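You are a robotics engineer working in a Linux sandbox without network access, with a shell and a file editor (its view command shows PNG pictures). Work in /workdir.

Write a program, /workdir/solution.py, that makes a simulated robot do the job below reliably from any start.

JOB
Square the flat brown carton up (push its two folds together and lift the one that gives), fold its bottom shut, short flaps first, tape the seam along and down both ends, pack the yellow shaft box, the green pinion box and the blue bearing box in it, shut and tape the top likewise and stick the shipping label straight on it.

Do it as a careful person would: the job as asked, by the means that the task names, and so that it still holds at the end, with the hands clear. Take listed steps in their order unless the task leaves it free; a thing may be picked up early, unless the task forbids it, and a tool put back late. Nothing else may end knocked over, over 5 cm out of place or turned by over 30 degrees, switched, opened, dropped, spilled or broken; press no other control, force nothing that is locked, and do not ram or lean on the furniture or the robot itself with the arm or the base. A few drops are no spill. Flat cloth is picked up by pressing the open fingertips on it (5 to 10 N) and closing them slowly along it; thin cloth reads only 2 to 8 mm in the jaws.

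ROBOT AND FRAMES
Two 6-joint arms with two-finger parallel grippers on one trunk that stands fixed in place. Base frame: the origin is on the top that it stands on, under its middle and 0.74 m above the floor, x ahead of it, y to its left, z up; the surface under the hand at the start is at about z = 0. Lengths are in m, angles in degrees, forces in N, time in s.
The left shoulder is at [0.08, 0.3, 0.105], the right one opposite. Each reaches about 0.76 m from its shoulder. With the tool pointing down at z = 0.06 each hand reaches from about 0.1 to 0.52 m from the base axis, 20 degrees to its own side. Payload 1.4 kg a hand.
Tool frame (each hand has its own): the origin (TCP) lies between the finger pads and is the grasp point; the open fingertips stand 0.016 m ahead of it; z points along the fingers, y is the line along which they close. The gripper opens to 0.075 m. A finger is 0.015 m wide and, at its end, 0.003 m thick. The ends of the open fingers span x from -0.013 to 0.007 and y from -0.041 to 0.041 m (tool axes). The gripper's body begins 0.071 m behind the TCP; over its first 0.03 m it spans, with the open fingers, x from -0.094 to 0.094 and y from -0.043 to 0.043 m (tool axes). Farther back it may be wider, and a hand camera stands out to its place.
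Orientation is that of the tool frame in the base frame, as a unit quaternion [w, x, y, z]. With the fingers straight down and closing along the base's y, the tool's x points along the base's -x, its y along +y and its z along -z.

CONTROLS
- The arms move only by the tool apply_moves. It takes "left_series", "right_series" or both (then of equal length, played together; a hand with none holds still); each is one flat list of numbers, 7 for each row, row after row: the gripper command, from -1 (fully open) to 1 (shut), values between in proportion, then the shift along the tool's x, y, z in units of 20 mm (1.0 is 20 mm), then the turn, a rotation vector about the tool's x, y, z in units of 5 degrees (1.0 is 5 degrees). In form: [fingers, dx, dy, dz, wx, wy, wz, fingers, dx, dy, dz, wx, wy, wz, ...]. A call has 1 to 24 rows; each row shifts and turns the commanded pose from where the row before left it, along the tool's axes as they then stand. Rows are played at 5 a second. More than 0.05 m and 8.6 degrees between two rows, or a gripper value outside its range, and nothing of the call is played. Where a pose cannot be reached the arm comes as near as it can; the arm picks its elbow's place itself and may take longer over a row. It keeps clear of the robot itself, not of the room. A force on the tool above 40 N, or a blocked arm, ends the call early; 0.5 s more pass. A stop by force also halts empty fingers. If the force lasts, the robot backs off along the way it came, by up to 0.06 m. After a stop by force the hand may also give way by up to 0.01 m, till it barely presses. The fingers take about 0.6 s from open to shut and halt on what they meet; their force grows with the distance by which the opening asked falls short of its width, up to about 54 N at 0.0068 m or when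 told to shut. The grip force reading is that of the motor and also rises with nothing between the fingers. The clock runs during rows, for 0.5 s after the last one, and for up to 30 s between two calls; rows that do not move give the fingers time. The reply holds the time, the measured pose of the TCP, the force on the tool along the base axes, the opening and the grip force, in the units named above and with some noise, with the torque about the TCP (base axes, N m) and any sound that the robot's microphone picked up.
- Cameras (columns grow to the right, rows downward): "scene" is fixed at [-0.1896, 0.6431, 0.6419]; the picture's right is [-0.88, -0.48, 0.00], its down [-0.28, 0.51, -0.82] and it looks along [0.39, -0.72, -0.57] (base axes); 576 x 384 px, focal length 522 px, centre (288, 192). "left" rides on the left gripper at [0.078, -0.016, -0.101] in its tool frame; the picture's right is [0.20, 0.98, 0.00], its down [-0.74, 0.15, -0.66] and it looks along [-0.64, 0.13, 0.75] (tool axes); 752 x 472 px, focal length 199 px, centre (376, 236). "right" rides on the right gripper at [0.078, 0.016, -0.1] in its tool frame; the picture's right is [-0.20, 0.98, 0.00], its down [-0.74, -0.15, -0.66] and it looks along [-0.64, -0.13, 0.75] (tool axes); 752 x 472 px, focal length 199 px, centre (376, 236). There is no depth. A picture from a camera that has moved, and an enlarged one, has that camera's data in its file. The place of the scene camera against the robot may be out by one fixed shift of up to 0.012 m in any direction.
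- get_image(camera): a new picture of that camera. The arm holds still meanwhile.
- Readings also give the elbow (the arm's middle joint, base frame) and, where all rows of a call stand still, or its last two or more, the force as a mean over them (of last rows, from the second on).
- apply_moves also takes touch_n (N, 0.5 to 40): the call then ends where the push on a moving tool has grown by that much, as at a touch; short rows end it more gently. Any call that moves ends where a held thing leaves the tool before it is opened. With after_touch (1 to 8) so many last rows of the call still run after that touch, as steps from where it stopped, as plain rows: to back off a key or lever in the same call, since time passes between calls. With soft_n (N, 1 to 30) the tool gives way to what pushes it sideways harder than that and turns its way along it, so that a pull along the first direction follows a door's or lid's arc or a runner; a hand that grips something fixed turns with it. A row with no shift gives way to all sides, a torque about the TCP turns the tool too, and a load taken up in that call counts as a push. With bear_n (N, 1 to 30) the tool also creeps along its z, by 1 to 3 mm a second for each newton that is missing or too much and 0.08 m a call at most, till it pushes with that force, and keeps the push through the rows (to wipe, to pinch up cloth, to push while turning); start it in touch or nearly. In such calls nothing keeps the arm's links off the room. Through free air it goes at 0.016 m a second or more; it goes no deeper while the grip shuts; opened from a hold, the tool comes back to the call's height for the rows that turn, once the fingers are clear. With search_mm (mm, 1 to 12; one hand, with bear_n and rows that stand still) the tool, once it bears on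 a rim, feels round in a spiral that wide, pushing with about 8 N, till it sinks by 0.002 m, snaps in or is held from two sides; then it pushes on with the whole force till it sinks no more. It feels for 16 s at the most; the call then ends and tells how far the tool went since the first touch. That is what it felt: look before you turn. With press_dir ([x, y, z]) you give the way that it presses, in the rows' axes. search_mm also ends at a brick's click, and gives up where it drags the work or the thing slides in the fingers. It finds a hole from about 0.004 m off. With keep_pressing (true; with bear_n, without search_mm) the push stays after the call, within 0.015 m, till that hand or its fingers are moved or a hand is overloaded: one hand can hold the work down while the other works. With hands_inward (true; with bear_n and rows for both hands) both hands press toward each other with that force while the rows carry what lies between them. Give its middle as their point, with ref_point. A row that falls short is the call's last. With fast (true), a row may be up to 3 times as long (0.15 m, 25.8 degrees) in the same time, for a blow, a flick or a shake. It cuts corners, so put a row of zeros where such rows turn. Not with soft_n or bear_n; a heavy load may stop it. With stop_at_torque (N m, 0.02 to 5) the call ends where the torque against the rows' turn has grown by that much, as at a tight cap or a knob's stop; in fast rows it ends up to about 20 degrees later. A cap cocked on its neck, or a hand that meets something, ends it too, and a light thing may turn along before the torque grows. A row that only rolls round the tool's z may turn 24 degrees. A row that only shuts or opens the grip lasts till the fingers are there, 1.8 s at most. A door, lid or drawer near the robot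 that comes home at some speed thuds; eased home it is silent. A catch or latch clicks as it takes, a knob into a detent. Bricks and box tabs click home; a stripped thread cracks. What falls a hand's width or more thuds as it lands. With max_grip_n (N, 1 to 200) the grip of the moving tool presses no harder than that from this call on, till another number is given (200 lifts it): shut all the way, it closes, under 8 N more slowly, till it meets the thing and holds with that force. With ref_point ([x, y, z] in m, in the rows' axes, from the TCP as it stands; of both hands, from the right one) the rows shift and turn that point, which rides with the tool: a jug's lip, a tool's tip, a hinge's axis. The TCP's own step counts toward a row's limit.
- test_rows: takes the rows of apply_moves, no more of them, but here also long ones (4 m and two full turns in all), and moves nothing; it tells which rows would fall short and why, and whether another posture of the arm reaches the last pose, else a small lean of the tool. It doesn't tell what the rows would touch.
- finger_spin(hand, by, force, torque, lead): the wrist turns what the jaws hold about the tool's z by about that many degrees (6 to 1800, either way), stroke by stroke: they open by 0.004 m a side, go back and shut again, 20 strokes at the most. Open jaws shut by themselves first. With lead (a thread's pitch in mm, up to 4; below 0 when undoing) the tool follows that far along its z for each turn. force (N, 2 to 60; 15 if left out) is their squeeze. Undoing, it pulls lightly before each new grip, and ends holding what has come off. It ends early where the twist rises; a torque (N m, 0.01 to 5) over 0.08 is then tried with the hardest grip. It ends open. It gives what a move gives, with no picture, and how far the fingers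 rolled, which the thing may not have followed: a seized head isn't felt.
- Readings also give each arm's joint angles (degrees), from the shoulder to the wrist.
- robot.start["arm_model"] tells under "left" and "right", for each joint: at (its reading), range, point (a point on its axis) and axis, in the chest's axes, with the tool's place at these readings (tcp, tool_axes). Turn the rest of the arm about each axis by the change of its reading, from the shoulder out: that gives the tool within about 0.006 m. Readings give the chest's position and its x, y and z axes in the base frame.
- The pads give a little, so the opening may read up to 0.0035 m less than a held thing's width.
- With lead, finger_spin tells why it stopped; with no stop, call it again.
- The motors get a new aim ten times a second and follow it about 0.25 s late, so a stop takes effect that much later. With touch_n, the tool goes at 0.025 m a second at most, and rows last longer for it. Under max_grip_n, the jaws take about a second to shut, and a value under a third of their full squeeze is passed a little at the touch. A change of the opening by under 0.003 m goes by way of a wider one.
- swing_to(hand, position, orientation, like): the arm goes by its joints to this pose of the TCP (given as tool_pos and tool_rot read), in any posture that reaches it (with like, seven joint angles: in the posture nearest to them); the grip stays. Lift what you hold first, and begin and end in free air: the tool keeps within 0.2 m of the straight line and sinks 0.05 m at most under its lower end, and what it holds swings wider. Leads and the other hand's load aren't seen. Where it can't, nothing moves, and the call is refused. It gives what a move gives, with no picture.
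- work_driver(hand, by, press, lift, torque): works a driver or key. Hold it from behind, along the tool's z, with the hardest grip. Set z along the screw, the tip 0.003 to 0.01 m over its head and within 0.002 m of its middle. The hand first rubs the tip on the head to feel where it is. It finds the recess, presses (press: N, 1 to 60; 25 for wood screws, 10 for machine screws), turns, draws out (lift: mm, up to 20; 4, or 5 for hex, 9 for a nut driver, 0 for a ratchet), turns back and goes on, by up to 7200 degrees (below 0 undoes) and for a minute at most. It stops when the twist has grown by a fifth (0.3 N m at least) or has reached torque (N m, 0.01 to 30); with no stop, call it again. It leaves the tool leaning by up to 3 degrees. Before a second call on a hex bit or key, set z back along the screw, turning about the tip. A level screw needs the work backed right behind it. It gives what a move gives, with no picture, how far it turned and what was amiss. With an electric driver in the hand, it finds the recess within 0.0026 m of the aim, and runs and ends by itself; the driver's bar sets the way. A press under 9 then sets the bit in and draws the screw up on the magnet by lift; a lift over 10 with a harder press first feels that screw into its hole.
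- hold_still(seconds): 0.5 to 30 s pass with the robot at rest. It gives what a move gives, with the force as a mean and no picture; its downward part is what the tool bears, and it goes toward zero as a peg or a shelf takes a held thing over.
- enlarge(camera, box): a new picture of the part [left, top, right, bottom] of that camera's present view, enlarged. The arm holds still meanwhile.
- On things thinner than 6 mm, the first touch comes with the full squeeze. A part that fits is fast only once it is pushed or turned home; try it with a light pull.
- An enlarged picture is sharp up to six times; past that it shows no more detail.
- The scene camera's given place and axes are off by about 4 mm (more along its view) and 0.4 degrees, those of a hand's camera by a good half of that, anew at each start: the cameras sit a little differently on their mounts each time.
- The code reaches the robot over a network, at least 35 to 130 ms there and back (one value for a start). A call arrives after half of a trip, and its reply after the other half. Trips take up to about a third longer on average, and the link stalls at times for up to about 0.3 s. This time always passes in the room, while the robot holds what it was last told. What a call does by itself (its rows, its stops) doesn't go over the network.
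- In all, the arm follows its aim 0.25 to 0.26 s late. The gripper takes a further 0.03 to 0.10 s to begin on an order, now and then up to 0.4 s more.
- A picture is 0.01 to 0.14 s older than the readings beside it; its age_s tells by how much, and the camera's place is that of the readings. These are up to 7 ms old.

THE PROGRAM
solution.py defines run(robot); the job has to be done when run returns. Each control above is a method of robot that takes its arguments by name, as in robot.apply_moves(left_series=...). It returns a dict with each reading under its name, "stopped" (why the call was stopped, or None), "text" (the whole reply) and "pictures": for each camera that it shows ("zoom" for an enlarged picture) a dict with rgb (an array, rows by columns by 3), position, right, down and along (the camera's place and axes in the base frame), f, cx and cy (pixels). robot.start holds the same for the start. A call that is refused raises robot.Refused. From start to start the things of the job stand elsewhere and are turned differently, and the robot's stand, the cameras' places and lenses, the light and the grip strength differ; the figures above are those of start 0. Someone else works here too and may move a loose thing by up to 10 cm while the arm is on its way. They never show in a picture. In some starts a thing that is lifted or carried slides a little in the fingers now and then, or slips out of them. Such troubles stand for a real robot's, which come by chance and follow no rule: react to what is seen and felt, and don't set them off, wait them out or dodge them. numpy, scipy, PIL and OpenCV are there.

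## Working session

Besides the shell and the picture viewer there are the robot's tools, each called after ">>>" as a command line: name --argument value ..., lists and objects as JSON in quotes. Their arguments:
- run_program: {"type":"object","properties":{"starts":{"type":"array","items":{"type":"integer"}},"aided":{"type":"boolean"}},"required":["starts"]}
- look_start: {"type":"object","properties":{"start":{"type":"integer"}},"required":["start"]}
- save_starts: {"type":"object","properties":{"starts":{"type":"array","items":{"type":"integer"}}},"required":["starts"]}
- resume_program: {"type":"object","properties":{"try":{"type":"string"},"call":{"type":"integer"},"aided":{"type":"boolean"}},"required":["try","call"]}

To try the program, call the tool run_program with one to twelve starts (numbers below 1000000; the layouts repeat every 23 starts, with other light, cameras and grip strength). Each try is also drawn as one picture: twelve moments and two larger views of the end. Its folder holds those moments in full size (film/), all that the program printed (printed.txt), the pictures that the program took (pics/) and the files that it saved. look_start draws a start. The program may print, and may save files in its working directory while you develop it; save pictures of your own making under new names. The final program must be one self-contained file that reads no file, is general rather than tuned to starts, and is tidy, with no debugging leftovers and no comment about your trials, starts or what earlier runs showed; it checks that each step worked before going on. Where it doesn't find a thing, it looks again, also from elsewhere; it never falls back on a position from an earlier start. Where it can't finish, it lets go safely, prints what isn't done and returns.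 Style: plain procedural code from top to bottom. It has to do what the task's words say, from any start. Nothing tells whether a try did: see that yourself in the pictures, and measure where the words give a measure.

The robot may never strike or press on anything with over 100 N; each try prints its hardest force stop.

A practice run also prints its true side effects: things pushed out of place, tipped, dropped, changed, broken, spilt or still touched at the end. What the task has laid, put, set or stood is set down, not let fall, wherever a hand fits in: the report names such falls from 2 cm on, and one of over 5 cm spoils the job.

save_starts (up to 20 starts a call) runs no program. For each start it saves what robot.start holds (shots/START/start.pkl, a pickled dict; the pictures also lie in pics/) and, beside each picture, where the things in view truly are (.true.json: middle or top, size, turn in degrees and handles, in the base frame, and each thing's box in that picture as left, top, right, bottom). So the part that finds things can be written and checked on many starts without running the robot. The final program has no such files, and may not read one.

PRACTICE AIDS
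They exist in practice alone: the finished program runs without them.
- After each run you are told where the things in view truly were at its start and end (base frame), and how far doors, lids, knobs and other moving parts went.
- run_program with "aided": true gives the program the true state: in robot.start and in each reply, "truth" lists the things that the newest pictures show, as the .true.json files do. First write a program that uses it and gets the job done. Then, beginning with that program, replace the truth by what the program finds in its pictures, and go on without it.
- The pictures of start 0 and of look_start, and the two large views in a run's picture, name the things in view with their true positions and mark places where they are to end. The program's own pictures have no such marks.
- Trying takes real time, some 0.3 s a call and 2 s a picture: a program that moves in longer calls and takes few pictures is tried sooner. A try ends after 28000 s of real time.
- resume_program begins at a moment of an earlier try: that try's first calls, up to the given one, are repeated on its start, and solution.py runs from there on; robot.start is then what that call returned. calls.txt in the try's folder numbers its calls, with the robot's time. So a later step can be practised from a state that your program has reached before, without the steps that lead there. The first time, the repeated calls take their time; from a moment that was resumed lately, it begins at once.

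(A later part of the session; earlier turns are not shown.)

>>> run_program --starts '[161,162,163,164,166,168,173,175,179,180,182,202]' --aided true

```text
start 161: the program ran to its end; ended at 1194 s after 702 calls; force stops 0; side effects: none; picture: runs/082_start161/film.png
truly, at the start (base frame, m): yellow shaft box middle [0.245, 0.159, 0.017], turned -124.0 degrees; flat brown carton inside top [0.078, -0.059, 0.089], turned -94.0 degrees; green pinion box middle [0.118, 0.117, 0.015], turned 154.0 degrees; blue bearing box middle [0.033, 0.128, 0.01], turned 166.0 degrees; shipping label middle [0.223, -0.472, 0.075], turned -99.0 degrees; label feeder middle [0.256, -0.477, 0.038], turned -99.0 degrees; red tape gun middle [0.067, -0.528, 0.029], turned 86.0 degrees; flat brown carton right top flap middle [0.196, -0.274, 0.005], turned to -0.0 degrees (shut 90.0, open 0.0); flat brown carton back top flap middle [0.203, -0.239, 0.012], turned to 0.0 degrees (shut 90.0, open 0.0); flat brown carton right wall middle [0.107, -0.267, 0.005], turned to 2.0 degrees (shut 90.0, open 0.0); flat brown carton back wall middle [0.109, -0.232, 0.012], turned to 178.0 degrees (shut 90.0, open 0.0); flat brown carton back bottom flap middle [0.016, -0.225, 0.012], turned to 0.0 degrees (shut 90.0, open 0.0); leaflet middle [0.387, -0.154, 0.133], turned -94.0 degrees; flat brown carton left top flap middle [0.215, -0.035, 0.009], turned to 0.0 degrees (shut 90.0, open 0.0); flat brown carton front top flap middle [0.216, -0.07, 0.002], turned to 0.0 degrees (shut 90.0, open 0.0); flat brown carton left wall middle [0.125, -0.028, 0.009], turned to 2.0 degrees (shut 90.0, open 0.0)
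truly, at the end (base frame, m): flat brown carton middle [0.135, 0.216, 0.052], turned 74.0 degrees; shipping label middle [0.167, 0.192, 0.106], turned -13.0 degrees; flat brown carton back top flap middle [0.26, 0.179, 0.103], turned to 90.0 degrees (shut 90.0, open 0.0); flat brown carton front top flap middle [0.177, 0.204, 0.103], turned to 90.2 degrees (shut 90.0, open 0.0); leaflet middle [0.384, -0.15, 0.133], turned -95.0 degrees; flat brown carton left top flap middle [0.198, 0.116, 0.099], turned to 89.9 degrees (shut 90.0, open 0.0); flat brown carton back wall middle [0.302, 0.167, 0.052], turned to 89.5 degrees (shut 90.0, open 0.0); label feeder middle [0.256, -0.477, 0.038], turned -99.0 degrees; flat brown carton left wall middle [0.185, 0.074, 0.052], turned to 90.5 degrees (shut 90.0, open 0.0)
truly, parts that move: flat brown carton right top flap turns from 90 (shut) to 0 (open) degrees: -0 at the start, -0 to 126.7 on the way, 89.9 at the end; flat brown carton back top flap turns from 90 (shut) to 0 (open) degrees: 0 at the start, -0.4 to 90.3 on the way, 90 at the end; flat brown carton right wall turns from 90 (shut) to 0 (open) degrees: 2 at the start, 2 to 94.3 on the way, 90.5 at the end; flat brown carton back wall turns from 90 (shut) to 0 (open) degrees: 178 at the start, 45 to 178 on the way, 89.5 at the end; flat brown carton back bottom flap turns from 90 (shut) to 0 (open) degrees: 0 at the start, -1.5 to 90.3 on the way, 90 at the end; flat brown carton left top flap turns from 90 (shut) to 0 (open) degrees: 0 at the start, -1.5 to 149.9 on the way, 89.9 at the end; flat brown carton front top flap turns from 90 (shut) to 0 (open) degrees: 0 at the start, -1.4 to 90.3 on the way, 90.2 at the end; flat brown carton left wall turns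 from 90 (shut) to 0 (open) degrees: 2 at the start, 2 to 135 on the way, 90.5 at the end

start 162: the program ran to its end; ended at 819 s after 499 calls; force stops 0; side effects: none; picture: runs/082_start162/film.png
truly, at the start (base frame, m): flat brown carton middle [0.185, 0.155, 0.002], turned 90.0 degrees; yellow shaft box middle [0.191, -0.235, 0.017], turned -6.0 degrees; flat brown carton inside top [0.23, 0.155, 0.089], turned 90.0 degrees; green pinion box middle [0.192, -0.072, 0.015], turned 5.0 degrees; blue bearing box middle [0.334, -0.095, 0.01], turned -155.0 degrees; shipping label middle [0.042, 0.55, 0.075], turned 90.0 degrees; flat brown carton back bottom flap middle [0.279, 0.325, 0.012], turned to 0.0 degrees (shut 90.0, open 0.0); flat brown carton front bottom flap middle [0.279, 0.155, 0.002], turned to 0.0 degrees (shut 90.0, open 0.0); flat brown carton back wall middle [0.185, 0.325, 0.012], turned to 178.0 degrees (shut 90.0, open 0.0); flat brown carton left bottom flap middle [0.275, 0.12, 0.009], turned to 0.0 degrees (shut 90.0, open 0.0); flat brown carton left wall middle [0.185, 0.12, 0.009], turned to 2.0 degrees (shut 90.0, open 0.0); flat brown carton back top flap middle [0.091, 0.325, 0.012], turned to 0.0 degrees (shut 90.0, open 0.0); flat brown carton front top flap middle [0.091, 0.155, 0.002], turned to 0.0 degrees (shut 90.0, open 0.0); red tape gun middle [0.23, 0.636, 0.029], turned -82.0 degrees; flat brown carton left top flap middle [0.095, 0.12, 0.009], turned to 0.0 degrees (shut 90.0, open 0.0)
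truly, at the end (base frame, m): flat brown carton middle [0.273, -0.075, 0.052], turned -155.0 degrees; shipping label middle [0.249, -0.044, 0.105], turned -65.0 degrees; flat brown carton left top flap middle [0.308, 0.037, 0.099], turned to 89.9 degrees (shut 90.0, open 0.0); flat brown carton back top flap middle [0.218, 0.044, 0.103], turned to 90.0 degrees (shut 90.0, open 0.0); flat brown carton front top flap middle [0.255, -0.036, 0.103], turned to 90.2 degrees (shut 90.0, open 0.0); flat brown carton back wall middle [0.2, 0.083, 0.052], turned to 90.3 degrees (shut 90.0, open 0.0); flat brown carton left wall middle [0.347, 0.055, 0.052], turned to 89.7 degrees (shut 90.0, open 0.0); flat brown carton right top flap middle [0.165, -0.029, 0.099], turned to 89.9 degrees (shut 90.0, open 0.0)
truly, parts that move: flat brown carton back bottom flap turns from 90 (shut) to 0 (open) degrees: 0 at the start, -1.5 to 90.3 on the way, 90 at the end; flat brown carton front bottom flap turns from 90 (shut) to 0 (open) degrees: 0 at the start, -1.5 to 90.3 on the way, 90 at the end; flat brown carton back wall turns from 90 (shut) to 0 (open) degrees: 178 at the start, 45 to 178 on the way, 90.3 at the end; flat brown carton left bottom flap turns from 90 (shut) to 0 (open) degrees: 0 at the start, 0 to 147.7 on the way, 89.8 at the end; flat brown carton left wall turns from 90 (shut) to 0 (open) degrees: 2 at the start, 2 to 135 on the way, 89.7 at the end; flat brown carton back top flap turns from 90 (shut) to 0 (open) degrees: 0 at the start, -1.3 to 90.3 on the way, 90 at the end; flat brown carton front top flap turns from 90 (shut) to 0 (open) degrees: 0 at the start, -0.2 to 90.3 on the way, 90.2 at the end; flat brown carton left top flap turns from 90 (shut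) to 0 (open) degrees: 0 at the start, 0 to 123.6 on the way, 89.9 at the end

start 163: the program ran to its end; ended at 1128 s after 683 calls; force stops 0; side effects: none; picture: runs/082_start163/film.png
truly, at the start (base frame, m): yellow shaft box middle [0.253, 0.248, 0.017], turned -156.0 degrees; flat brown carton inside top [0.114, -0.049, 0.089], turned -111.0 degrees; green pinion box middle [0.158, 0.142, 0.015], turned 144.0 degrees; blue bearing box middle [0.04, 0.132, 0.01], turned -79.0 degrees; shipping label middle [0.323, -0.422, 0.075], turned -115.0 degrees; label feeder middle [0.353, -0.436, 0.038], turned -115.0 degrees; red tape gun middle [0.159, -0.549, 0.029], turned 83.0 degrees; flat brown carton right top flap middle [0.167, -0.288, 0.005], turned to -0.0 degrees (shut 90.0, open 0.0); flat brown carton back top flap middle [0.183, -0.257, 0.012], turned to 0.0 degrees (shut 90.0, open 0.0); leaflet middle [0.419, -0.103, 0.133], turned -104.0 degrees; flat brown carton right wall middle [0.083, -0.257, 0.005], turned to 2.0 degrees (shut 90.0, open 0.0); flat brown carton back wall middle [0.095, -0.223, 0.012], turned to 178.0 degrees (shut 90.0, open 0.0); flat brown carton front top flap middle [0.243, -0.098, 0.002], turned to 0.0 degrees (shut 90.0, open 0.0); flat brown carton left top flap middle [0.252, -0.064, 0.009], turned to 0.0 degrees (shut 90.0, open 0.0); flat brown carton left wall middle [0.168, -0.032, 0.009], turned to 2.0 degrees (shut 90.0, open 0.0); flat brown carton right bottom flap middle [-0.001, -0.224, 0.005], turned to -0.0 degrees (shut 90.0, open 0.0)
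truly, at the end (base frame, m): flat brown carton middle [0.153, 0.217, 0.052], turned 73.0 degrees; shipping label middle [0.204, 0.191, 0.105], turned -15.0 degrees; flat brown carton back top flap middle [0.278, 0.179, 0.103], turned to 90.0 degrees (shut 90.0, open 0.0); flat brown carton front top flap middle [0.195, 0.204, 0.103], turned to 90.2 degrees (shut 90.0, open 0.0); flat brown carton left top flap middle [0.214, 0.116, 0.099], turned to 89.9 degrees (shut 90.0, open 0.0); flat brown carton back wall middle [0.32, 0.166, 0.052], turned to 89.8 degrees (shut 90.0, open 0.0); leaflet middle [0.418, -0.098, 0.133], turned -104.0 degrees; label feeder middle [0.353, -0.436, 0.038], turned -115.0 degrees; flat brown carton left wall middle [0.202, 0.075, 0.052], turned to 90.2 degrees (shut 90.0, open 0.0)
truly, parts that move: flat brown carton right top flap turns from 90 (shut) to 0 (open) degrees: -0 at the start, -0 to 122.7 on the way, 89.9 at the end; flat brown carton back top flap turns from 90 (shut) to 0 (open) degrees: 0 at the start, -1.2 to 90.3 on the way, 90 at the end; flat brown carton right wall turns from 90 (shut) to 0 (open) degrees: 2 at the start, 2 to 92.9 on the way, 90.2 at the end; flat brown carton back wall turns from 90 (shut) to 0 (open) degrees: 178 at the start, 45 to 178 on the way, 89.8 at the end; flat brown carton front top flap turns from 90 (shut) to 0 (open) degrees: 0 at the start, -2.1 to 90.3 on the way, 90.2 at the end; flat brown carton left top flap turns from 90 (shut) to 0 (open) degrees: 0 at the start, 0 to 149.7 on the way, 89.9 at the end; flat brown carton left wall turns from 90 (shut) to 0 (open) degrees: 2 at the start, 2 to 135 on the way, 90.2 at the end; flat brown carton right bottom flap turns from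 90 (shut) to 0 (open) degrees: -0 at the start, -0 to 141.9 on the way, 89.7 at the end

start 164: the program ran to its end; ended at 1042 s after 633 calls; force stops 0; side effects: none; picture: runs/082_start164/film.png
truly, at the start (base frame, m): flat brown carton middle [0.235, 0.205, 0.002], turned 90.0 degrees; yellow shaft box middle [0.204, -0.114, 0.017], turned -123.0 degrees; flat brown carton inside top [0.28, 0.205, 0.089], turned 90.0 degrees; green pinion box middle [0.093, -0.133, 0.015], turned -151.0 degrees; blue bearing box middle [0.205, 0.026, 0.01], turned -106.0 degrees; shipping label middle [0.092, 0.6, 0.075], turned 90.0 degrees; flat brown carton back bottom flap middle [0.329, 0.375, 0.012], turned to 0.0 degrees (shut 90.0, open 0.0); flat brown carton front bottom flap middle [0.329, 0.205, 0.002], turned to 0.0 degrees (shut 90.0, open 0.0); flat brown carton left bottom flap middle [0.325, 0.17, 0.009], turned to 0.0 degrees (shut 90.0, open 0.0); flat brown carton back wall middle [0.235, 0.375, 0.012], turned to 178.0 degrees (shut 90.0, open 0.0); flat brown carton left wall middle [0.235, 0.17, 0.009], turned to 2.0 degrees (shut 90.0, open 0.0); flat brown carton back top flap middle [0.141, 0.375, 0.012], turned to 0.0 degrees (shut 90.0, open 0.0); flat brown carton front top flap middle [0.141, 0.205, 0.002], turned to 0.0 degrees (shut 90.0, open 0.0); flat brown carton left top flap middle [0.145, 0.17, 0.009], turned to 0.0 degrees (shut 90.0, open 0.0); red tape gun middle [0.28, 0.686, 0.029], turned -82.0 degrees
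truly, at the end (base frame, m): flat brown carton middle [0.287, -0.065, 0.052], turned -154.0 degrees; shipping label middle [0.257, -0.022, 0.105], turned -64.0 degrees; flat brown carton left top flap middle [0.32, 0.048, 0.099], turned to 90.0 degrees (shut 90.0, open 0.0); flat brown carton back top flap middle [0.231, 0.053, 0.103], turned to 90.0 degrees (shut 90.0, open 0.0); flat brown carton front top flap middle [0.268, -0.026, 0.103], turned to 90.2 degrees (shut 90.0, open 0.0); flat brown carton back wall middle [0.212, 0.092, 0.052], turned to 89.8 degrees (shut 90.0, open 0.0); flat brown carton left wall middle [0.359, 0.067, 0.052], turned to 90.2 degrees (shut 90.0, open 0.0); flat brown carton right top flap middle [0.179, -0.02, 0.098], turned to 91.6 degrees (shut 90.0, open 0.0)
truly, parts that move: flat brown carton back bottom flap turns from 90 (shut) to 0 (open) degrees: 0 at the start, 0 to 90.3 on the way, 90 at the end; flat brown carton front bottom flap turns from 90 (shut) to 0 (open) degrees: 0 at the start, 0 to 90.3 on the way, 90.1 at the end; flat brown carton left bottom flap turns from 90 (shut) to 0 (open) degrees: 0 at the start, 0 to 148.2 on the way, 89.8 at the end; flat brown carton back wall turns from 90 (shut) to 0 (open) degrees: 178 at the start, 45 to 178 on the way, 89.8 at the end; flat brown carton left wall turns from 90 (shut) to 0 (open) degrees: 2 at the start, 2 to 135 on the way, 90.2 at the end; flat brown carton back top flap turns from 90 (shut) to 0 (open) degrees: 0 at the start, -3.1 to 90.3 on the way, 90 at the end; flat brown carton front top flap turns from 90 (shut) to 0 (open) degrees: 0 at the start, -2.1 to 90.3 on the way, 90.2 at the end; flat brown carton left top flap turns from 90 (shut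) to 0 (open) degrees: 0 at the start, 0 to 127.1 on the way, 90 at the end

start 166: the program ran to its end; ended at 948 s after 633 calls; force stops 0; side effects: none; picture: runs/082_start166/film.png
truly, at the start (base frame, m): flat brown carton middle [0.316, 0.24, 0.002], turned 101.0 degrees; yellow shaft box middle [0.191, 0.015, 0.017], turned -5.0 degrees; flat brown carton inside top [0.359, 0.249, 0.089], turned 101.0 degrees; green pinion box middle [0.181, -0.083, 0.015], turned -57.0 degrees; blue bearing box middle [0.326, -0.017, 0.01], turned 109.0 degrees; shipping label middle [0.085, 0.606, 0.075], turned 89.0 degrees; flat brown carton front bottom flap middle [0.408, 0.258, 0.002], turned to 0.0 degrees (shut 90.0, open 0.0); flat brown carton left bottom flap middle [0.411, 0.223, 0.009], turned to 0.0 degrees (shut 90.0, open 0.0); flat brown carton left wall middle [0.322, 0.206, 0.009], turned to 2.0 degrees (shut 90.0, open 0.0); flat brown carton back bottom flap middle [0.374, 0.425, 0.012], turned to 0.0 degrees (shut 90.0, open 0.0); flat brown carton back wall middle [0.282, 0.407, 0.012], turned to 178.0 degrees (shut 90.0, open 0.0); flat brown carton front top flap middle [0.224, 0.222, 0.002], turned to 0.0 degrees (shut 90.0, open 0.0); flat brown carton left top flap middle [0.234, 0.188, 0.009], turned to 0.0 degrees (shut 90.0, open 0.0); flat brown carton back top flap middle [0.19, 0.388, 0.012], turned to 0.0 degrees (shut 90.0, open 0.0); red tape gun middle [0.264, 0.67, 0.029], turned -90.0 degrees
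truly, at the end (base frame, m): flat brown carton middle [0.288, -0.077, 0.052], turned -157.0 degrees; shipping label middle [0.085, 0.606, 0.075], turned 89.0 degrees; flat brown carton front top flap middle [0.275, -0.046, 0.13], turned to 52.1 degrees (shut 90.0, open 0.0); flat brown carton back top flap middle [0.229, 0.05, 0.13], turned to 51.1 degrees (shut 90.0, open 0.0); flat brown carton left top flap middle [0.325, 0.032, 0.1], turned to 88.5 degrees (shut 90.0, open 0.0); flat brown carton right top flap middle [0.179, -0.028, 0.099], turned to 90.8 degrees (shut 90.0, open 0.0); flat brown carton back wall middle [0.216, 0.081, 0.052], turned to 91.5 degrees (shut 90.0, open 0.0); flat brown carton left wall middle [0.364, 0.05, 0.052], turned to 88.5 degrees (shut 90.0, open 0.0)
truly, parts that move: flat brown carton front bottom flap turns from 90 (shut) to 0 (open) degrees: 0 at the start, 0 to 90.3 on the way, 90 at the end; flat brown carton left bottom flap turns from 90 (shut) to 0 (open) degrees: 0 at the start, 0 to 148.6 on the way, 89.8 at the end; flat brown carton left wall turns from 90 (shut) to 0 (open) degrees: 2 at the start, 2 to 135 on the way, 88.5 at the end; flat brown carton back bottom flap turns from 90 (shut) to 0 (open) degrees: 0 at the start, 0 to 90.3 on the way, 90 at the end; flat brown carton back wall turns from 90 (shut) to 0 (open) degrees: 178 at the start, 45 to 178 on the way, 91.5 at the end; flat brown carton front top flap turns from 90 (shut) to 0 (open) degrees: 0 at the start, 0 to 90.3 on the way, 52.1 at the end; flat brown carton left top flap turns from 90 (shut) to 0 (open) degrees: 0 at the start, 0 to 125.9 on the way, 88.5 at the end; flat brown carton back top flap turns from 90 (shut) to 0 (open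) degrees: 0 at the start, -1.4 to 89.6 on the way, 51.1 at the end

start 168: the program ran to its end; ended at 1028 s after 615 calls; force stops 1, the hardest at 40 N; side effects: none; picture: runs/082_start168/film.png
truly, at the start (base frame, m): flat brown carton middle [0.235, 0.205, 0.002], turned 90.0 degrees; yellow shaft box middle [0.212, -0.026, 0.017], turned -76.0 degrees; flat brown carton inside top [0.28, 0.205, 0.089], turned 90.0 degrees; green pinion box middle [0.277, -0.183, 0.015], turned 127.0 degrees; blue bearing box middle [0.177, -0.158, 0.01], turned -85.0 degrees; shipping label middle [0.092, 0.6, 0.075], turned 90.0 degrees; flat brown carton back bottom flap middle [0.329, 0.375, 0.012], turned to 0.0 degrees (shut 90.0, open 0.0); flat brown carton front bottom flap middle [0.329, 0.205, 0.002], turned to 0.0 degrees (shut 90.0, open 0.0); flat brown carton left bottom flap middle [0.325, 0.17, 0.009], turned to 0.0 degrees (shut 90.0, open 0.0); flat brown carton back wall middle [0.235, 0.375, 0.012], turned to 178.0 degrees (shut 90.0, open 0.0); flat brown carton left wall middle [0.235, 0.17, 0.009], turned to 2.0 degrees (shut 90.0, open 0.0); flat brown carton back top flap middle [0.141, 0.375, 0.012], turned to 0.0 degrees (shut 90.0, open 0.0); flat brown carton front top flap middle [0.141, 0.205, 0.002], turned to 0.0 degrees (shut 90.0, open 0.0); flat brown carton left top flap middle [0.145, 0.17, 0.009], turned to 0.0 degrees (shut 90.0, open 0.0); red tape gun middle [0.28, 0.686, 0.029], turned -82.0 degrees
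truly, at the end (base frame, m): flat brown carton middle [0.286, -0.075, 0.052], turned -156.0 degrees; shipping label middle [0.257, -0.037, 0.105], turned -65.0 degrees; flat brown carton back top flap middle [0.235, 0.045, 0.103], turned to 90.0 degrees (shut 90.0, open 0.0); flat brown carton front top flap middle [0.269, -0.035, 0.103], turned to 90.3 degrees (shut 90.0, open 0.0); flat brown carton left top flap middle [0.324, 0.037, 0.099], turned to 90.0 degrees (shut 90.0, open 0.0); flat brown carton back wall middle [0.218, 0.085, 0.052], turned to 89.6 degrees (shut 90.0, open 0.0); flat brown carton right top flap middle [0.18, -0.027, 0.098], turned to 91.4 degrees (shut 90.0, open 0.0); flat brown carton left wall middle [0.364, 0.054, 0.052], turned to 90.4 degrees (shut 90.0, open 0.0)
truly, parts that move: flat brown carton back bottom flap turns from 90 (shut) to 0 (open) degrees: 0 at the start, 0 to 90.3 on the way, 90 at the end; flat brown carton front bottom flap turns from 90 (shut) to 0 (open) degrees: 0 at the start, 0 to 90.3 on the way, 90 at the end; flat brown carton left bottom flap turns from 90 (shut) to 0 (open) degrees: 0 at the start, 0 to 147.5 on the way, 89.8 at the end; flat brown carton back wall turns from 90 (shut) to 0 (open) degrees: 178 at the start, 45 to 178 on the way, 89.6 at the end; flat brown carton left wall turns from 90 (shut) to 0 (open) degrees: 2 at the start, 2 to 135 on the way, 90.4 at the end; flat brown carton back top flap turns from 90 (shut) to 0 (open) degrees: 0 at the start, -1.3 to 90.3 on the way, 90 at the end; flat brown carton front top flap turns from 90 (shut) to 0 (open) degrees: 0 at the start, -2.5 to 90.3 on the way, 90.3 at the end; flat brown carton left top flap turns from 90 (shut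) to 0 (open) degrees: 0 at the start, 0 to 124.6 on the way, 90 at the end

start 173: the program ran to its end; ended at 912 s after 595 calls; force stops 0; side effects: none; picture: runs/082_start173/film.png
truly, at the start (base frame, m): flat brown carton middle [0.21, -0.161, 0.002], turned -107.0 degrees; yellow shaft box middle [0.287, 0.074, 0.017], turned 4.0 degrees; flat brown carton inside top [0.167, -0.148, 0.089], turned -107.0 degrees; green pinion box middle [0.115, 0.106, 0.015], turned -97.0 degrees; blue bearing box middle [0.237, 0.246, 0.01], turned -160.0 degrees; shipping label middle [0.309, -0.507, 0.075], turned -126.0 degrees; flat brown carton back top flap middle [0.251, -0.35, 0.012], turned to 0.0 degrees (shut 90.0, open 0.0); flat brown carton front top flap middle [0.299, -0.188, 0.002], turned to 0.0 degrees (shut 90.0, open 0.0); flat brown carton back wall middle [0.161, -0.324, 0.012], turned to 178.0 degrees (shut 90.0, open 0.0); flat brown carton left top flap middle [0.306, -0.153, 0.009], turned to 0.0 degrees (shut 90.0, open 0.0); leaflet middle [0.478, -0.202, 0.133], turned -87.0 degrees; flat brown carton left wall middle [0.22, -0.127, 0.009], turned to 2.0 degrees (shut 90.0, open 0.0); label feeder middle [0.336, -0.526, 0.038], turned -126.0 degrees; flat brown carton back bottom flap middle [0.071, -0.297, 0.012], turned to 0.0 degrees (shut 90.0, open 0.0); flat brown carton front bottom flap middle [0.12, -0.134, 0.002], turned to 0.0 degrees (shut 90.0, open 0.0); flat brown carton left bottom flap middle [0.133, -0.101, 0.009], turned to 0.0 degrees (shut 90.0, open 0.0)
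truly, at the end (base frame, m): flat brown carton middle [0.198, 0.091, 0.052], turned 27.0 degrees; shipping label middle [0.309, -0.507, 0.075], turned -126.0 degrees; flat brown carton right wall middle [0.347, 0.068, 0.052], turned to 89.2 degrees (shut 90.0, open 0.0); flat brown carton right top flap middle [0.308, 0.048, 0.101], turned to 88.1 degrees (shut 90.0, open 0.0); red tape gun middle [0.529, 0.04, 0.087], turned -165.0 degrees; flat brown carton front top flap middle [0.213, 0.06, 0.13], turned to 51.7 degrees (shut 90.0, open 0.0); flat brown carton back top flap middle [0.262, -0.033, 0.13], turned to 52.3 degrees (shut 90.0, open 0.0); leaflet middle [0.524, -0.228, 0.133], turned -90.0 degrees; flat brown carton back wall middle [0.277, -0.064, 0.052], turned to 90.8 degrees (shut 90.0, open 0.0); flat brown carton left top flap middle [0.167, -0.021, 0.1], turned to 88.3 degrees (shut 90.0, open 0.0)
truly, parts that move: flat brown carton back top flap turns from 90 (shut) to 0 (open) degrees: 0 at the start, -0.5 to 90.3 on the way, 52.3 at the end; flat brown carton front top flap turns from 90 (shut) to 0 (open) degrees: 0 at the start, -1.5 to 90.3 on the way, 51.7 at the end; flat brown carton back wall turns from 90 (shut) to 0 (open) degrees: 178 at the start, 45 to 178 on the way, 90.8 at the end; flat brown carton left top flap turns from 90 (shut) to 0 (open) degrees: 0 at the start, -1.5 to 149.7 on the way, 88.3 at the end; flat brown carton left wall turns from 90 (shut) to 0 (open) degrees: 2 at the start, 2 to 135 on the way, 89.2 at the end; flat brown carton back bottom flap turns from 90 (shut) to 0 (open) degrees: 0 at the start, -1.5 to 90.3 on the way, 90 at the end; flat brown carton front bottom flap turns from 90 (shut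) to 0 (open) degrees: 0 at the start, -1.5 to 90.3 on the way, 90 at the end; flat brown carton left bottom flap turns from 90 (shut) to 0 (open) degrees: 0 at the start, 0 to 150.9 on the way, 89.7 at the end

start 175: the program ran to its end; ended at 550 s after 346 calls; force stops 0; side effects: none; picture: runs/082_start175/film.png
truly, at the start (base frame, m): flat brown carton middle [0.185, 0.155, 0.002], turned 90.0 degrees; yellow shaft box middle [0.157, -0.061, 0.017], turned -165.0 degrees; flat brown carton inside top [0.23, 0.155, 0.089], turned 90.0 degrees; green pinion box middle [0.156, -0.228, 0.015], turned -81.0 degrees; blue bearing box middle [0.285, -0.07, 0.01], turned 96.0 degrees; shipping label middle [0.042, 0.55, 0.075], turned 90.0 degrees; flat brown carton back bottom flap middle [0.279, 0.325, 0.012], turned to 0.0 degrees (shut 90.0, open 0.0); flat brown carton front bottom flap middle [0.279, 0.155, 0.002], turned to 0.0 degrees (shut 90.0, open 0.0); flat brown carton back wall middle [0.185, 0.325, 0.012], turned to 178.0 degrees (shut 90.0, open 0.0); flat brown carton left bottom flap middle [0.275, 0.12, 0.009], turned to 0.0 degrees (shut 90.0, open 0.0); flat brown carton left wall middle [0.185, 0.12, 0.009], turned to 2.0 degrees (shut 90.0, open 0.0); flat brown carton back top flap middle [0.091, 0.325, 0.012], turned to 0.0 degrees (shut 90.0, open 0.0); flat brown carton front top flap middle [0.091, 0.155, 0.002], turned to 0.0 degrees (shut 90.0, open 0.0); red tape gun middle [0.23, 0.636, 0.029], turned -82.0 degrees; flat brown carton left top flap middle [0.095, 0.12, 0.009], turned to 0.0 degrees (shut 90.0, open 0.0)
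truly, at the end (base frame, m): flat brown carton middle [0.284, -0.079, 0.052], turned -155.0 degrees; yellow shaft box middle [0.263, 0.054, 0.024], turned -156.0 degrees; green pinion box middle [0.146, -0.313, 0.015], turned -88.0 degrees; shipping label middle [0.042, 0.55, 0.075], turned 90.0 degrees; flat brown carton front top flap middle [0.283, -0.079, 0.146], turned to 1.0 degrees (shut 90.0, open 0.0); flat brown carton back top flap middle [0.212, 0.079, 0.146], turned to 0.2 degrees (shut 90.0, open 0.0); flat brown carton left top flap middle [0.358, 0.051, 0.142], turned to 1.1 degrees (shut 90.0, open 0.0); flat brown carton right top flap middle [0.137, -0.051, 0.142], turned to 0.1 degrees (shut 90.0, open 0.0); flat brown carton back wall middle [0.212, 0.079, 0.052], turned to 89.4 degrees (shut 90.0, open 0.0); flat brown carton left wall middle [0.358, 0.051, 0.052], turned to 90.6 degrees (shut 90.0, open 0.0)
truly, parts that move: flat brown carton back bottom flap turns from 90 (shut) to 0 (open) degrees: 0 at the start, 0 to 90.3 on the way, 90 at the end; flat brown carton front bottom flap turns from 90 (shut) to 0 (open) degrees: 0 at the start, 0 to 90.3 on the way, 90.1 at the end; flat brown carton back wall turns from 90 (shut) to 0 (open) degrees: 178 at the start, 45 to 178 on the way, 89.4 at the end; flat brown carton left bottom flap turns from 90 (shut) to 0 (open) degrees: 0 at the start, 0 to 149.3 on the way, 89.8 at the end; flat brown carton left wall turns from 90 (shut) to 0 (open) degrees: 2 at the start, 2 to 135 on the way, 90.6 at the end; flat brown carton back top flap turns from 90 (shut) to 0 (open) degrees: 0 at the start, -1.1 to 0.2 on the way, 0.2 at the end; flat brown carton front top flap turns from 90 (shut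) to 0 (open) degrees: 0 at the start, 0 to 2.6 on the way, 1 at the end; flat brown carton left top flap turns from 90 (shut) to 0 (open) degrees: 0 at the start, 0 to 3.4 on the way, 1.1 at the end

start 179: the program ran to its end; ended at 863 s after 512 calls; force stops 0; side effects: none; picture: runs/082_start179/film.png
truly, at the start (base frame, m): flat brown carton middle [0.235, 0.205, 0.002], turned 90.0 degrees; yellow shaft box middle [0.118, -0.111, 0.017], turned -150.0 degrees; flat brown carton inside top [0.28, 0.205, 0.089], turned 90.0 degrees; green pinion box middle [0.227, 0.028, 0.015], turned 129.0 degrees; blue bearing box middle [0.348, -0.197, 0.01], turned -6.0 degrees; shipping label middle [0.092, 0.6, 0.075], turned 90.0 degrees; flat brown carton back bottom flap middle [0.329, 0.375, 0.012], turned to 0.0 degrees (shut 90.0, open 0.0); flat brown carton front bottom flap middle [0.329, 0.205, 0.002], turned to 0.0 degrees (shut 90.0, open 0.0); flat brown carton left bottom flap middle [0.325, 0.17, 0.009], turned to 0.0 degrees (shut 90.0, open 0.0); flat brown carton back wall middle [0.235, 0.375, 0.012], turned to 178.0 degrees (shut 90.0, open 0.0); flat brown carton left wall middle [0.235, 0.17, 0.009], turned to 2.0 degrees (shut 90.0, open 0.0); flat brown carton back top flap middle [0.141, 0.375, 0.012], turned to 0.0 degrees (shut 90.0, open 0.0); flat brown carton front top flap middle [0.141, 0.205, 0.002], turned to 0.0 degrees (shut 90.0, open 0.0); flat brown carton left top flap middle [0.145, 0.17, 0.009], turned to 0.0 degrees (shut 90.0, open 0.0); red tape gun middle [0.28, 0.686, 0.029], turned -82.0 degrees
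truly, at the end (base frame, m): flat brown carton middle [0.282, -0.078, 0.052], turned -153.0 degrees; shipping label middle [0.241, -0.047, 0.105], turned -64.0 degrees; flat brown carton back top flap middle [0.22, 0.037, 0.103], turned to 90.0 degrees (shut 90.0, open 0.0); flat brown carton left top flap middle [0.312, 0.033, 0.099], turned to 89.9 degrees (shut 90.0, open 0.0); flat brown carton front top flap middle [0.263, -0.039, 0.103], turned to 90.2 degrees (shut 90.0, open 0.0); flat brown carton back wall middle [0.201, 0.076, 0.052], turned to 91.3 degrees (shut 90.0, open 0.0); flat brown carton right top flap middle [0.171, -0.036, 0.099], turned to 90.2 degrees (shut 90.0, open 0.0); flat brown carton left wall middle [0.35, 0.054, 0.052], turned to 88.7 degrees (shut 90.0, open 0.0)
truly, parts that move: flat brown carton back bottom flap turns from 90 (shut) to 0 (open) degrees: 0 at the start, 0 to 90.3 on the way, 90 at the end; flat brown carton front bottom flap turns from 90 (shut) to 0 (open) degrees: 0 at the start, 0 to 90.3 on the way, 90 at the end; flat brown carton left bottom flap turns from 90 (shut) to 0 (open) degrees: 0 at the start, 0 to 147.9 on the way, 89.7 at the end; flat brown carton back wall turns from 90 (shut) to 0 (open) degrees: 178 at the start, 45 to 178 on the way, 91.3 at the end; flat brown carton left wall turns from 90 (shut) to 0 (open) degrees: 2 at the start, 2 to 135 on the way, 88.7 at the end; flat brown carton back top flap turns from 90 (shut) to 0 (open) degrees: 0 at the start, -1.4 to 90.3 on the way, 90 at the end; flat brown carton front top flap turns from 90 (shut) to 0 (open) degrees: 0 at the start, 0 to 90.3 on the way, 90.2 at the end; flat brown carton left top flap turns from 90 (shut) to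 0 (open) degrees: 0 at the start, 0 to 124.8 on the way, 89.9 at the end

start 180: the program ran to its end; ended at 855 s after 519 calls; force stops 0; side effects: none; picture: runs/082_start180/film.png
truly, at the start (base frame, m): flat brown carton middle [0.235, 0.105, 0.002], turned 90.0 degrees; yellow shaft box middle [0.195, -0.24, 0.017], turned -66.0 degrees; flat brown carton inside top [0.28, 0.105, 0.089], turned 90.0 degrees; green pinion box middle [0.312, -0.3, 0.015], turned 25.0 degrees; blue bearing box middle [0.252, -0.08, 0.01], turned -102.0 degrees; shipping label middle [0.092, 0.5, 0.075], turned 90.0 degrees; flat brown carton back bottom flap middle [0.329, 0.275, 0.012], turned to 0.0 degrees (shut 90.0, open 0.0); flat brown carton back wall middle [0.235, 0.275, 0.012], turned to 178.0 degrees (shut 90.0, open 0.0); flat brown carton front bottom flap middle [0.329, 0.105, 0.002], turned to 0.0 degrees (shut 90.0, open 0.0); flat brown carton left bottom flap middle [0.325, 0.07, 0.009], turned to 0.0 degrees (shut 90.0, open 0.0); flat brown carton back top flap middle [0.141, 0.275, 0.012], turned to 0.0 degrees (shut 90.0, open 0.0); flat brown carton left wall middle [0.235, 0.07, 0.009], turned to 2.0 degrees (shut 90.0, open 0.0); red tape gun middle [0.28, 0.586, 0.029], turned -82.0 degrees; flat brown carton front top flap middle [0.141, 0.105, 0.002], turned to 0.0 degrees (shut 90.0, open 0.0); flat brown carton left top flap middle [0.145, 0.07, 0.009], turned to 0.0 degrees (shut 90.0, open 0.0); label feeder middle [0.059, 0.5, 0.038], turned 90.0 degrees
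truly, at the end (base frame, m): flat brown carton middle [0.286, -0.076, 0.052], turned -156.0 degrees; shipping label middle [0.259, -0.038, 0.105], turned -65.0 degrees; flat brown carton front top flap middle [0.269, -0.037, 0.103], turned to 90.2 degrees (shut 90.0, open 0.0); flat brown carton left top flap middle [0.321, 0.033, 0.099], turned to 89.9 degrees (shut 90.0, open 0.0); flat brown carton back top flap middle [0.227, 0.04, 0.103], turned to 90.0 degrees (shut 90.0, open 0.0); flat brown carton back wall middle [0.21, 0.08, 0.052], turned to 92.3 degrees (shut 90.0, open 0.0); flat brown carton right top flap middle [0.176, -0.029, 0.098], turned to 91.4 degrees (shut 90.0, open 0.0); flat brown carton left wall middle [0.359, 0.052, 0.052], turned to 87.7 degrees (shut 90.0, open 0.0)
truly, parts that move: flat brown carton back bottom flap turns from 90 (shut) to 0 (open) degrees: 0 at the start, -1 to 90.3 on the way, 90 at the end; flat brown carton back wall turns from 90 (shut) to 0 (open) degrees: 178 at the start, 45 to 178 on the way, 92.3 at the end; flat brown carton front bottom flap turns from 90 (shut) to 0 (open) degrees: 0 at the start, -1.5 to 90.3 on the way, 90 at the end; flat brown carton left bottom flap turns from 90 (shut) to 0 (open) degrees: 0 at the start, 0 to 149.2 on the way, 89.7 at the end; flat brown carton back top flap turns from 90 (shut) to 0 (open) degrees: 0 at the start, -0.6 to 90.3 on the way, 90 at the end; flat brown carton left wall turns from 90 (shut) to 0 (open) degrees: 2 at the start, 2 to 135 on the way, 87.7 at the end; flat brown carton front top flap turns from 90 (shut) to 0 (open) degrees: 0 at the start, -0.9 to 90.3 on the way, 90.2 at the end; flat brown carton left top flap turns from 90 (shut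) to 0 (open) degrees: 0 at the start, 0 to 125.3 on the way, 89.9 at the end

start 182: the program ran to its end; ended at 828 s after 515 calls; force stops 0; side effects: none; picture: runs/082_start182/film.png
truly, at the start (base frame, m): flat brown carton middle [0.185, 0.155, 0.002], turned 90.0 degrees; yellow shaft box middle [0.137, -0.092, 0.017], turned -89.0 degrees; flat brown carton inside top [0.23, 0.155, 0.089], turned 90.0 degrees; green pinion box middle [0.22, -0.183, 0.015], turned 160.0 degrees; blue bearing box middle [0.325, -0.089, 0.01], turned 13.0 degrees; shipping label middle [0.042, 0.55, 0.075], turned 90.0 degrees; flat brown carton back bottom flap middle [0.279, 0.325, 0.012], turned to 0.0 degrees (shut 90.0, open 0.0); flat brown carton front bottom flap middle [0.279, 0.155, 0.002], turned to 0.0 degrees (shut 90.0, open 0.0); flat brown carton back wall middle [0.185, 0.325, 0.012], turned to 178.0 degrees (shut 90.0, open 0.0); flat brown carton left bottom flap middle [0.275, 0.12, 0.009], turned to 0.0 degrees (shut 90.0, open 0.0); flat brown carton left wall middle [0.185, 0.12, 0.009], turned to 2.0 degrees (shut 90.0, open 0.0); flat brown carton back top flap middle [0.091, 0.325, 0.012], turned to 0.0 degrees (shut 90.0, open 0.0); flat brown carton front top flap middle [0.091, 0.155, 0.002], turned to 0.0 degrees (shut 90.0, open 0.0); red tape gun middle [0.23, 0.636, 0.029], turned -82.0 degrees; flat brown carton left top flap middle [0.095, 0.12, 0.009], turned to 0.0 degrees (shut 90.0, open 0.0)
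truly, at the end (base frame, m): flat brown carton middle [0.284, -0.074, 0.052], turned -152.0 degrees; shipping label middle [0.249, -0.038, 0.105], turned -60.0 degrees; flat brown carton left top flap middle [0.312, 0.04, 0.099], turned to 89.9 degrees (shut 90.0, open 0.0); flat brown carton back top flap middle [0.222, 0.041, 0.103], turned to 90.0 degrees (shut 90.0, open 0.0); flat brown carton front top flap middle [0.264, -0.036, 0.103], turned to 90.2 degrees (shut 90.0, open 0.0); flat brown carton left wall middle [0.35, 0.061, 0.052], turned to 89.9 degrees (shut 90.0, open 0.0); flat brown carton back wall middle [0.202, 0.079, 0.052], turned to 90.1 degrees (shut 90.0, open 0.0); flat brown carton right top flap middle [0.174, -0.035, 0.099], turned to 89.9 degrees (shut 90.0, open 0.0)
truly, parts that move: flat brown carton back bottom flap turns from 90 (shut) to 0 (open) degrees: 0 at the start, 0 to 90.3 on the way, 90 at the end; flat brown carton front bottom flap turns from 90 (shut) to 0 (open) degrees: 0 at the start, 0 to 90.3 on the way, 90 at the end; flat brown carton back wall turns from 90 (shut) to 0 (open) degrees: 178 at the start, 45 to 178 on the way, 90.1 at the end; flat brown carton left bottom flap turns from 90 (shut) to 0 (open) degrees: 0 at the start, 0 to 147.7 on the way, 89.7 at the end; flat brown carton left wall turns from 90 (shut) to 0 (open) degrees: 2 at the start, 2 to 135 on the way, 89.9 at the end; flat brown carton back top flap turns from 90 (shut) to 0 (open) degrees: 0 at the start, -1.5 to 90.3 on the way, 90 at the end; flat brown carton front top flap turns from 90 (shut) to 0 (open) degrees: 0 at the start, -0.1 to 90.3 on the way, 90.2 at the end; flat brown carton left top flap turns from 90 (shut)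 to 0 (open) degrees: 0 at the start, 0 to 125.4 on the way, 89.9 at the end

start 202: the program ran to its end; ended at 833 s after 525 calls; force stops 0; side effects: none; picture: runs/082_start202/film.png
truly, at the start (base frame, m): flat brown carton middle [0.235, 0.205, 0.002], turned 90.0 degrees; yellow shaft box middle [0.118, -0.111, 0.017], turned -150.0 degrees; flat brown carton inside top [0.28, 0.205, 0.089], turned 90.0 degrees; green pinion box middle [0.227, 0.028, 0.015], turned 129.0 degrees; blue bearing box middle [0.348, -0.197, 0.01], turned -6.0 degrees; shipping label middle [0.092, 0.6, 0.075], turned 90.0 degrees; flat brown carton back bottom flap middle [0.329, 0.375, 0.012], turned to 0.0 degrees (shut 90.0, open 0.0); flat brown carton front bottom flap middle [0.329, 0.205, 0.002], turned to 0.0 degrees (shut 90.0, open 0.0); flat brown carton left bottom flap middle [0.325, 0.17, 0.009], turned to 0.0 degrees (shut 90.0, open 0.0); flat brown carton back wall middle [0.235, 0.375, 0.012], turned to 178.0 degrees (shut 90.0, open 0.0); flat brown carton left wall middle [0.235, 0.17, 0.009], turned to 2.0 degrees (shut 90.0, open 0.0); flat brown carton back top flap middle [0.141, 0.375, 0.012], turned to 0.0 degrees (shut 90.0, open 0.0); flat brown carton front top flap middle [0.141, 0.205, 0.002], turned to 0.0 degrees (shut 90.0, open 0.0); flat brown carton left top flap middle [0.145, 0.17, 0.009], turned to 0.0 degrees (shut 90.0, open 0.0); red tape gun middle [0.28, 0.686, 0.029], turned -82.0 degrees
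truly, at the end (base frame, m): flat brown carton middle [0.29, -0.069, 0.052], turned -153.0 degrees; shipping label middle [0.253, -0.034, 0.105], turned -63.0 degrees; flat brown carton back top flap middle [0.228, 0.046, 0.103], turned to 90.0 degrees (shut 90.0, open 0.0); flat brown carton left top flap middle [0.32, 0.042, 0.099], turned to 90.0 degrees (shut 90.0, open 0.0); flat brown carton front top flap middle [0.27, -0.03, 0.103], turned to 90.3 degrees (shut 90.0, open 0.0); flat brown carton back wall middle [0.209, 0.085, 0.052], turned to 91.4 degrees (shut 90.0, open 0.0); flat brown carton right top flap middle [0.178, -0.026, 0.099], turned to 90.0 degrees (shut 90.0, open 0.0); flat brown carton left wall middle [0.358, 0.062, 0.052], turned to 88.6 degrees (shut 90.0, open 0.0)
truly, parts that move: flat brown carton back bottom flap turns from 90 (shut) to 0 (open) degrees: 0 at the start, -1.5 to 90.3 on the way, 90 at the end; flat brown carton front bottom flap turns from 90 (shut) to 0 (open) degrees: 0 at the start, -1.5 to 90.3 on the way, 90 at the end; flat brown carton left bottom flap turns from 90 (shut) to 0 (open) degrees: 0 at the start, 0 to 148.6 on the way, 89.7 at the end; flat brown carton back wall turns from 90 (shut) to 0 (open) degrees: 178 at the start, 45 to 178 on the way, 91.4 at the end; flat brown carton left wall turns from 90 (shut) to 0 (open) degrees: 2 at the start, 2 to 135 on the way, 88.6 at the end; flat brown carton back top flap turns from 90 (shut) to 0 (open) degrees: 0 at the start, -1.4 to 90.3 on the way, 90 at the end; flat brown carton front top flap turns from 90 (shut) to 0 (open) degrees: 0 at the start, 0 to 90.3 on the way, 90.3 at the end; flat brown carton left top flap turns from 90 (shut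) to 0 (open) degrees: 0 at the start, 0 to 126 on the way, 90 at the end
```

```bash
cd /workdir && cat sum.sh tl.sh lg.sh && ./sum.sh 082
```

```text
#!/bin/bash
# sum.sh RUN : troubles of each start
for d in /workdir/runs/$1*; do echo "## $(basename $d)"; W=${W:-110} ./lg.sh $(basename $d) | grep "stayed \.\(0[2-9]\|[1-9]\)\|Could\|hub [0-9][0-9][0-9]\|label seen\|stop:\|clipped\| at [a-z_<]*.*:[0-9]\| tape [#.]\|Error\|File\|Done\|Not done\|TEXT" | sed -E 's/#{12,}/#+/g; s/stopped in row [0-9]+ //; s/; the commanded.*//' | uniq -c | sed 's/^ *1 //; s/^ *//' | tr '\n' ';' | cut -c1-${C:-1100}; echo; done
#!/bin/bash
# tl.sh RUN_startN k : the k-th tape pass
./lg.sh $1 | awk -v k=$2 '/\] hold:/{if(!on){n++; on=1}} /tape laid|trouble/{on=0} on&&n==k' | grep "^#\|hold:\|stop" | sed -E 's/^#[0-9]+ d//; s/ err//; s/-0/0/g; s/rip, rip/rip/; s/ \| K.* b\[/ b[/; s/stopped in row [0-9]+ //; s/; the comm.*//' | tr '\n' ';'; echo
#!/bin/bash
# lg.sh RUN_startN [from] [to] : short log
f=$(ls -d /workdir/runs/$1* | head -1); [ -d /workdir/runs/$1 ] && f=/workdir/runs/$1
sed -n "/${2:-.}/,/${3:-NOTHING}/p" $f/log.txt | sed -E 's/ ([lr])\[[^]]*\] e\[/ \1[/g; s/ F\[[^]]*\]//g; s/s\/[0-9]+\]/]/; s/ [bt]\[(-?[0-4]\??,?){4}\]//g; s/0\.([0-9])/.\1/g; s/^ +/ /' | grep -v "^ option\|^ track" | cut -c1-${W:-130}
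## 082_start161
TEXT 134 left hand out of reach, approached as far as the arm can: row 5 (row 5: the arm would meet the robot;stop: left hand out of reach, approached as far as the arm can: row 5 (row 5: the arm would meet the robot's ;hub 205 2522 2996 1066;stop: aside -.011;TEXT 530 left hand out of reach, approached as far as the arm can: row 2 (row 2: the arm would meet the other;stop: left hand out of reach, approached as far as the arm can: row 2 (row 2: the arm would meet the other ar;TEXT 531 left hand out of reach, approached as far as the arm can: row 1 (row 1: the arm would meet the other;stop: left hand out of reach, approached as far as the arm can: row 1 (row 1: the arm would meet the other ar;TEXT 532 left hand out of reach, approached as far as the arm can: row 1 (row 1: the arm would meet the other;stop: left hand out of reach, approached as far as the arm can: row 1 (row 1: the arm would meet the other ar;TEXT 533 left hand out of reach, approached as far as the arm can: row 1 (row 1: the arm would meet the other;stop: left hand out of reach, approached as far as the arm can: row 1

## 082_start162
tape #+.#+;tape ####.#+.#+;label seen .0 8363;Done.;

## 082_start163
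2  tape #+;label seen .0 7797;TEXT 1126 left hand out of reach, approached as far as the arm can: row 1 (row 1: joint 4 at its end (1 is at;stop: left hand out of reach, approached as far as the arm can: row 1 (row 1: joint 4 at its end (1 is at the;Done.;

## 082_start164
stop: (left hand): the arm was blocked;hub 1006 3043 1881 1830;hub 355 3228 2641 1691;Could not tape the bottom: the roller has run off the seam.;at tape_seam:2150 with_gun:2107 lay_tape:2077 roll:2015;2  tape #+;label seen .0 7822;Done.;

## 082_start166
2  stop: (left hand): the arm was blocked;hub 118 2792 2501 1585;tape #+;Could not pack the boxes: the hand can't get at the yellow shaft box.;at pack:1735 move_box:1668 pick_box:1614 choose_hold:1606;Could not pack the boxes: the hand can't get at the yellow shaft box.;at pack:1735 move_box:1668 pick_box:1614 choose_hold:1606;Could not fold the top shut: the carton can't be made out.;at fold_shut:2170 see_carton:1339;Could not fold the top shut: the carton can't be made out.;at see_carton:1339;stop: (left hand): the arm was blocked;stop: aside -.011;stop: aside .022;stop: aside -.033;TEXT 864 left hand out of reach, approached as far as the arm can: row 1 (row 1: the arm would meet the other;stop: left hand out of reach, approached as far as the arm can: row 1 (row 1: the arm would meet the other ar;TEXT 865 left hand out of reach, approached as far as the arm can: row 1 (row 1: the arm would meet the other;stop: left hand out of reach, approached as far as the arm can: row 1 (row 1: the arm would meet the other ar;Could not tape the top: the tape does not take.;at tape_seam:2150 wi

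## 082_start168
stop: aside -.011;stop: aside .022;stop: aside -.033;Could not tape the bottom: the tape does not take.;at tape_seam:2150 with_gun:2107 lay_tape:2071 stick:2028;tape #+;stop: (left hand): the force on the tool passed its limit at 40 N (the readings are from af;Could not fold the top shut: a hand met something at the flaps.;at fold_shut:2167 crease_long_flaps:1572 bend:1513;tape #+;label seen .0 7891;Done.;

## 082_start173
hub 131 2684 2942 939;tape #+;stop: (left hand): the held thing left the tool;Could not tape the top: the tape gun is nowhere to be seen.;at tape_seam:2150 with_gun:2110 lost:1642 search:1158;Could not let go: the tape gun is nowhere to be seen.;Could not tape the top: the tape gun is nowhere to be seen.;at tape_seam:2150 with_gun:2106 take_gun:1929 still_there:1167 search:1158;Could not let go: the tape gun is nowhere to be seen.;Could not tape the top: the tape gun is nowhere to be seen.;at tape_seam:2150 with_gun:2106 take_gun:1929 still_there:1167 search:1158;Not done: tape the top, stick the label on, put things back;

## 082_start175
Could not make room: the hand can't get at the green pinion box.;at make_room:2316 set_aside:1692 move_box:1668 pick_box:1614 choose_hold:1606;stop: aside -.011;tape #+;Could not pack the boxes: the hand can't get at the green pinion box.;at pack:1734 set_aside:1692 move_box:1668 pick_box:1614 choose_hold:1606;Could not pack the boxes: the hand can't get at the green pinion box.;at pack:1734 set_aside:1692 move_box:1668 pick_box:1614 choose_hold:1606;Could not pack the boxes: the hand can't get at the green pinion box.;at pack:1734 set_aside:1692 move_box:1668 pick_box:1614 choose_hold:1606;Not done: pack the boxes, fold the top shut, tape the top, stick the label on, put things back;

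## 082_start179
tape #+.#+;stop: aside -.011;stop: aside .022;tape #+;label seen 2.2 7727;Done.;

## 082_start180
stop: aside -.011;TEXT 378 right hand out of reach, approached as far as the arm can: row 1 (row 1: the arm would meet the othe;stop: right hand out of reach, approached as far as the arm can: row 1 (row 1: the arm would meet the other a;tape #+.#+;tape #+.#+.#+;label seen .0 7740;Done.;

## 082_start182
tape #+;tape #+.#+;label seen -1.4 7659;Done.;

## 082_start202
tape #+;stayed .031 5670;stayed .033 4963;tape #+.#+;label seen .0 7849;Done.;
```

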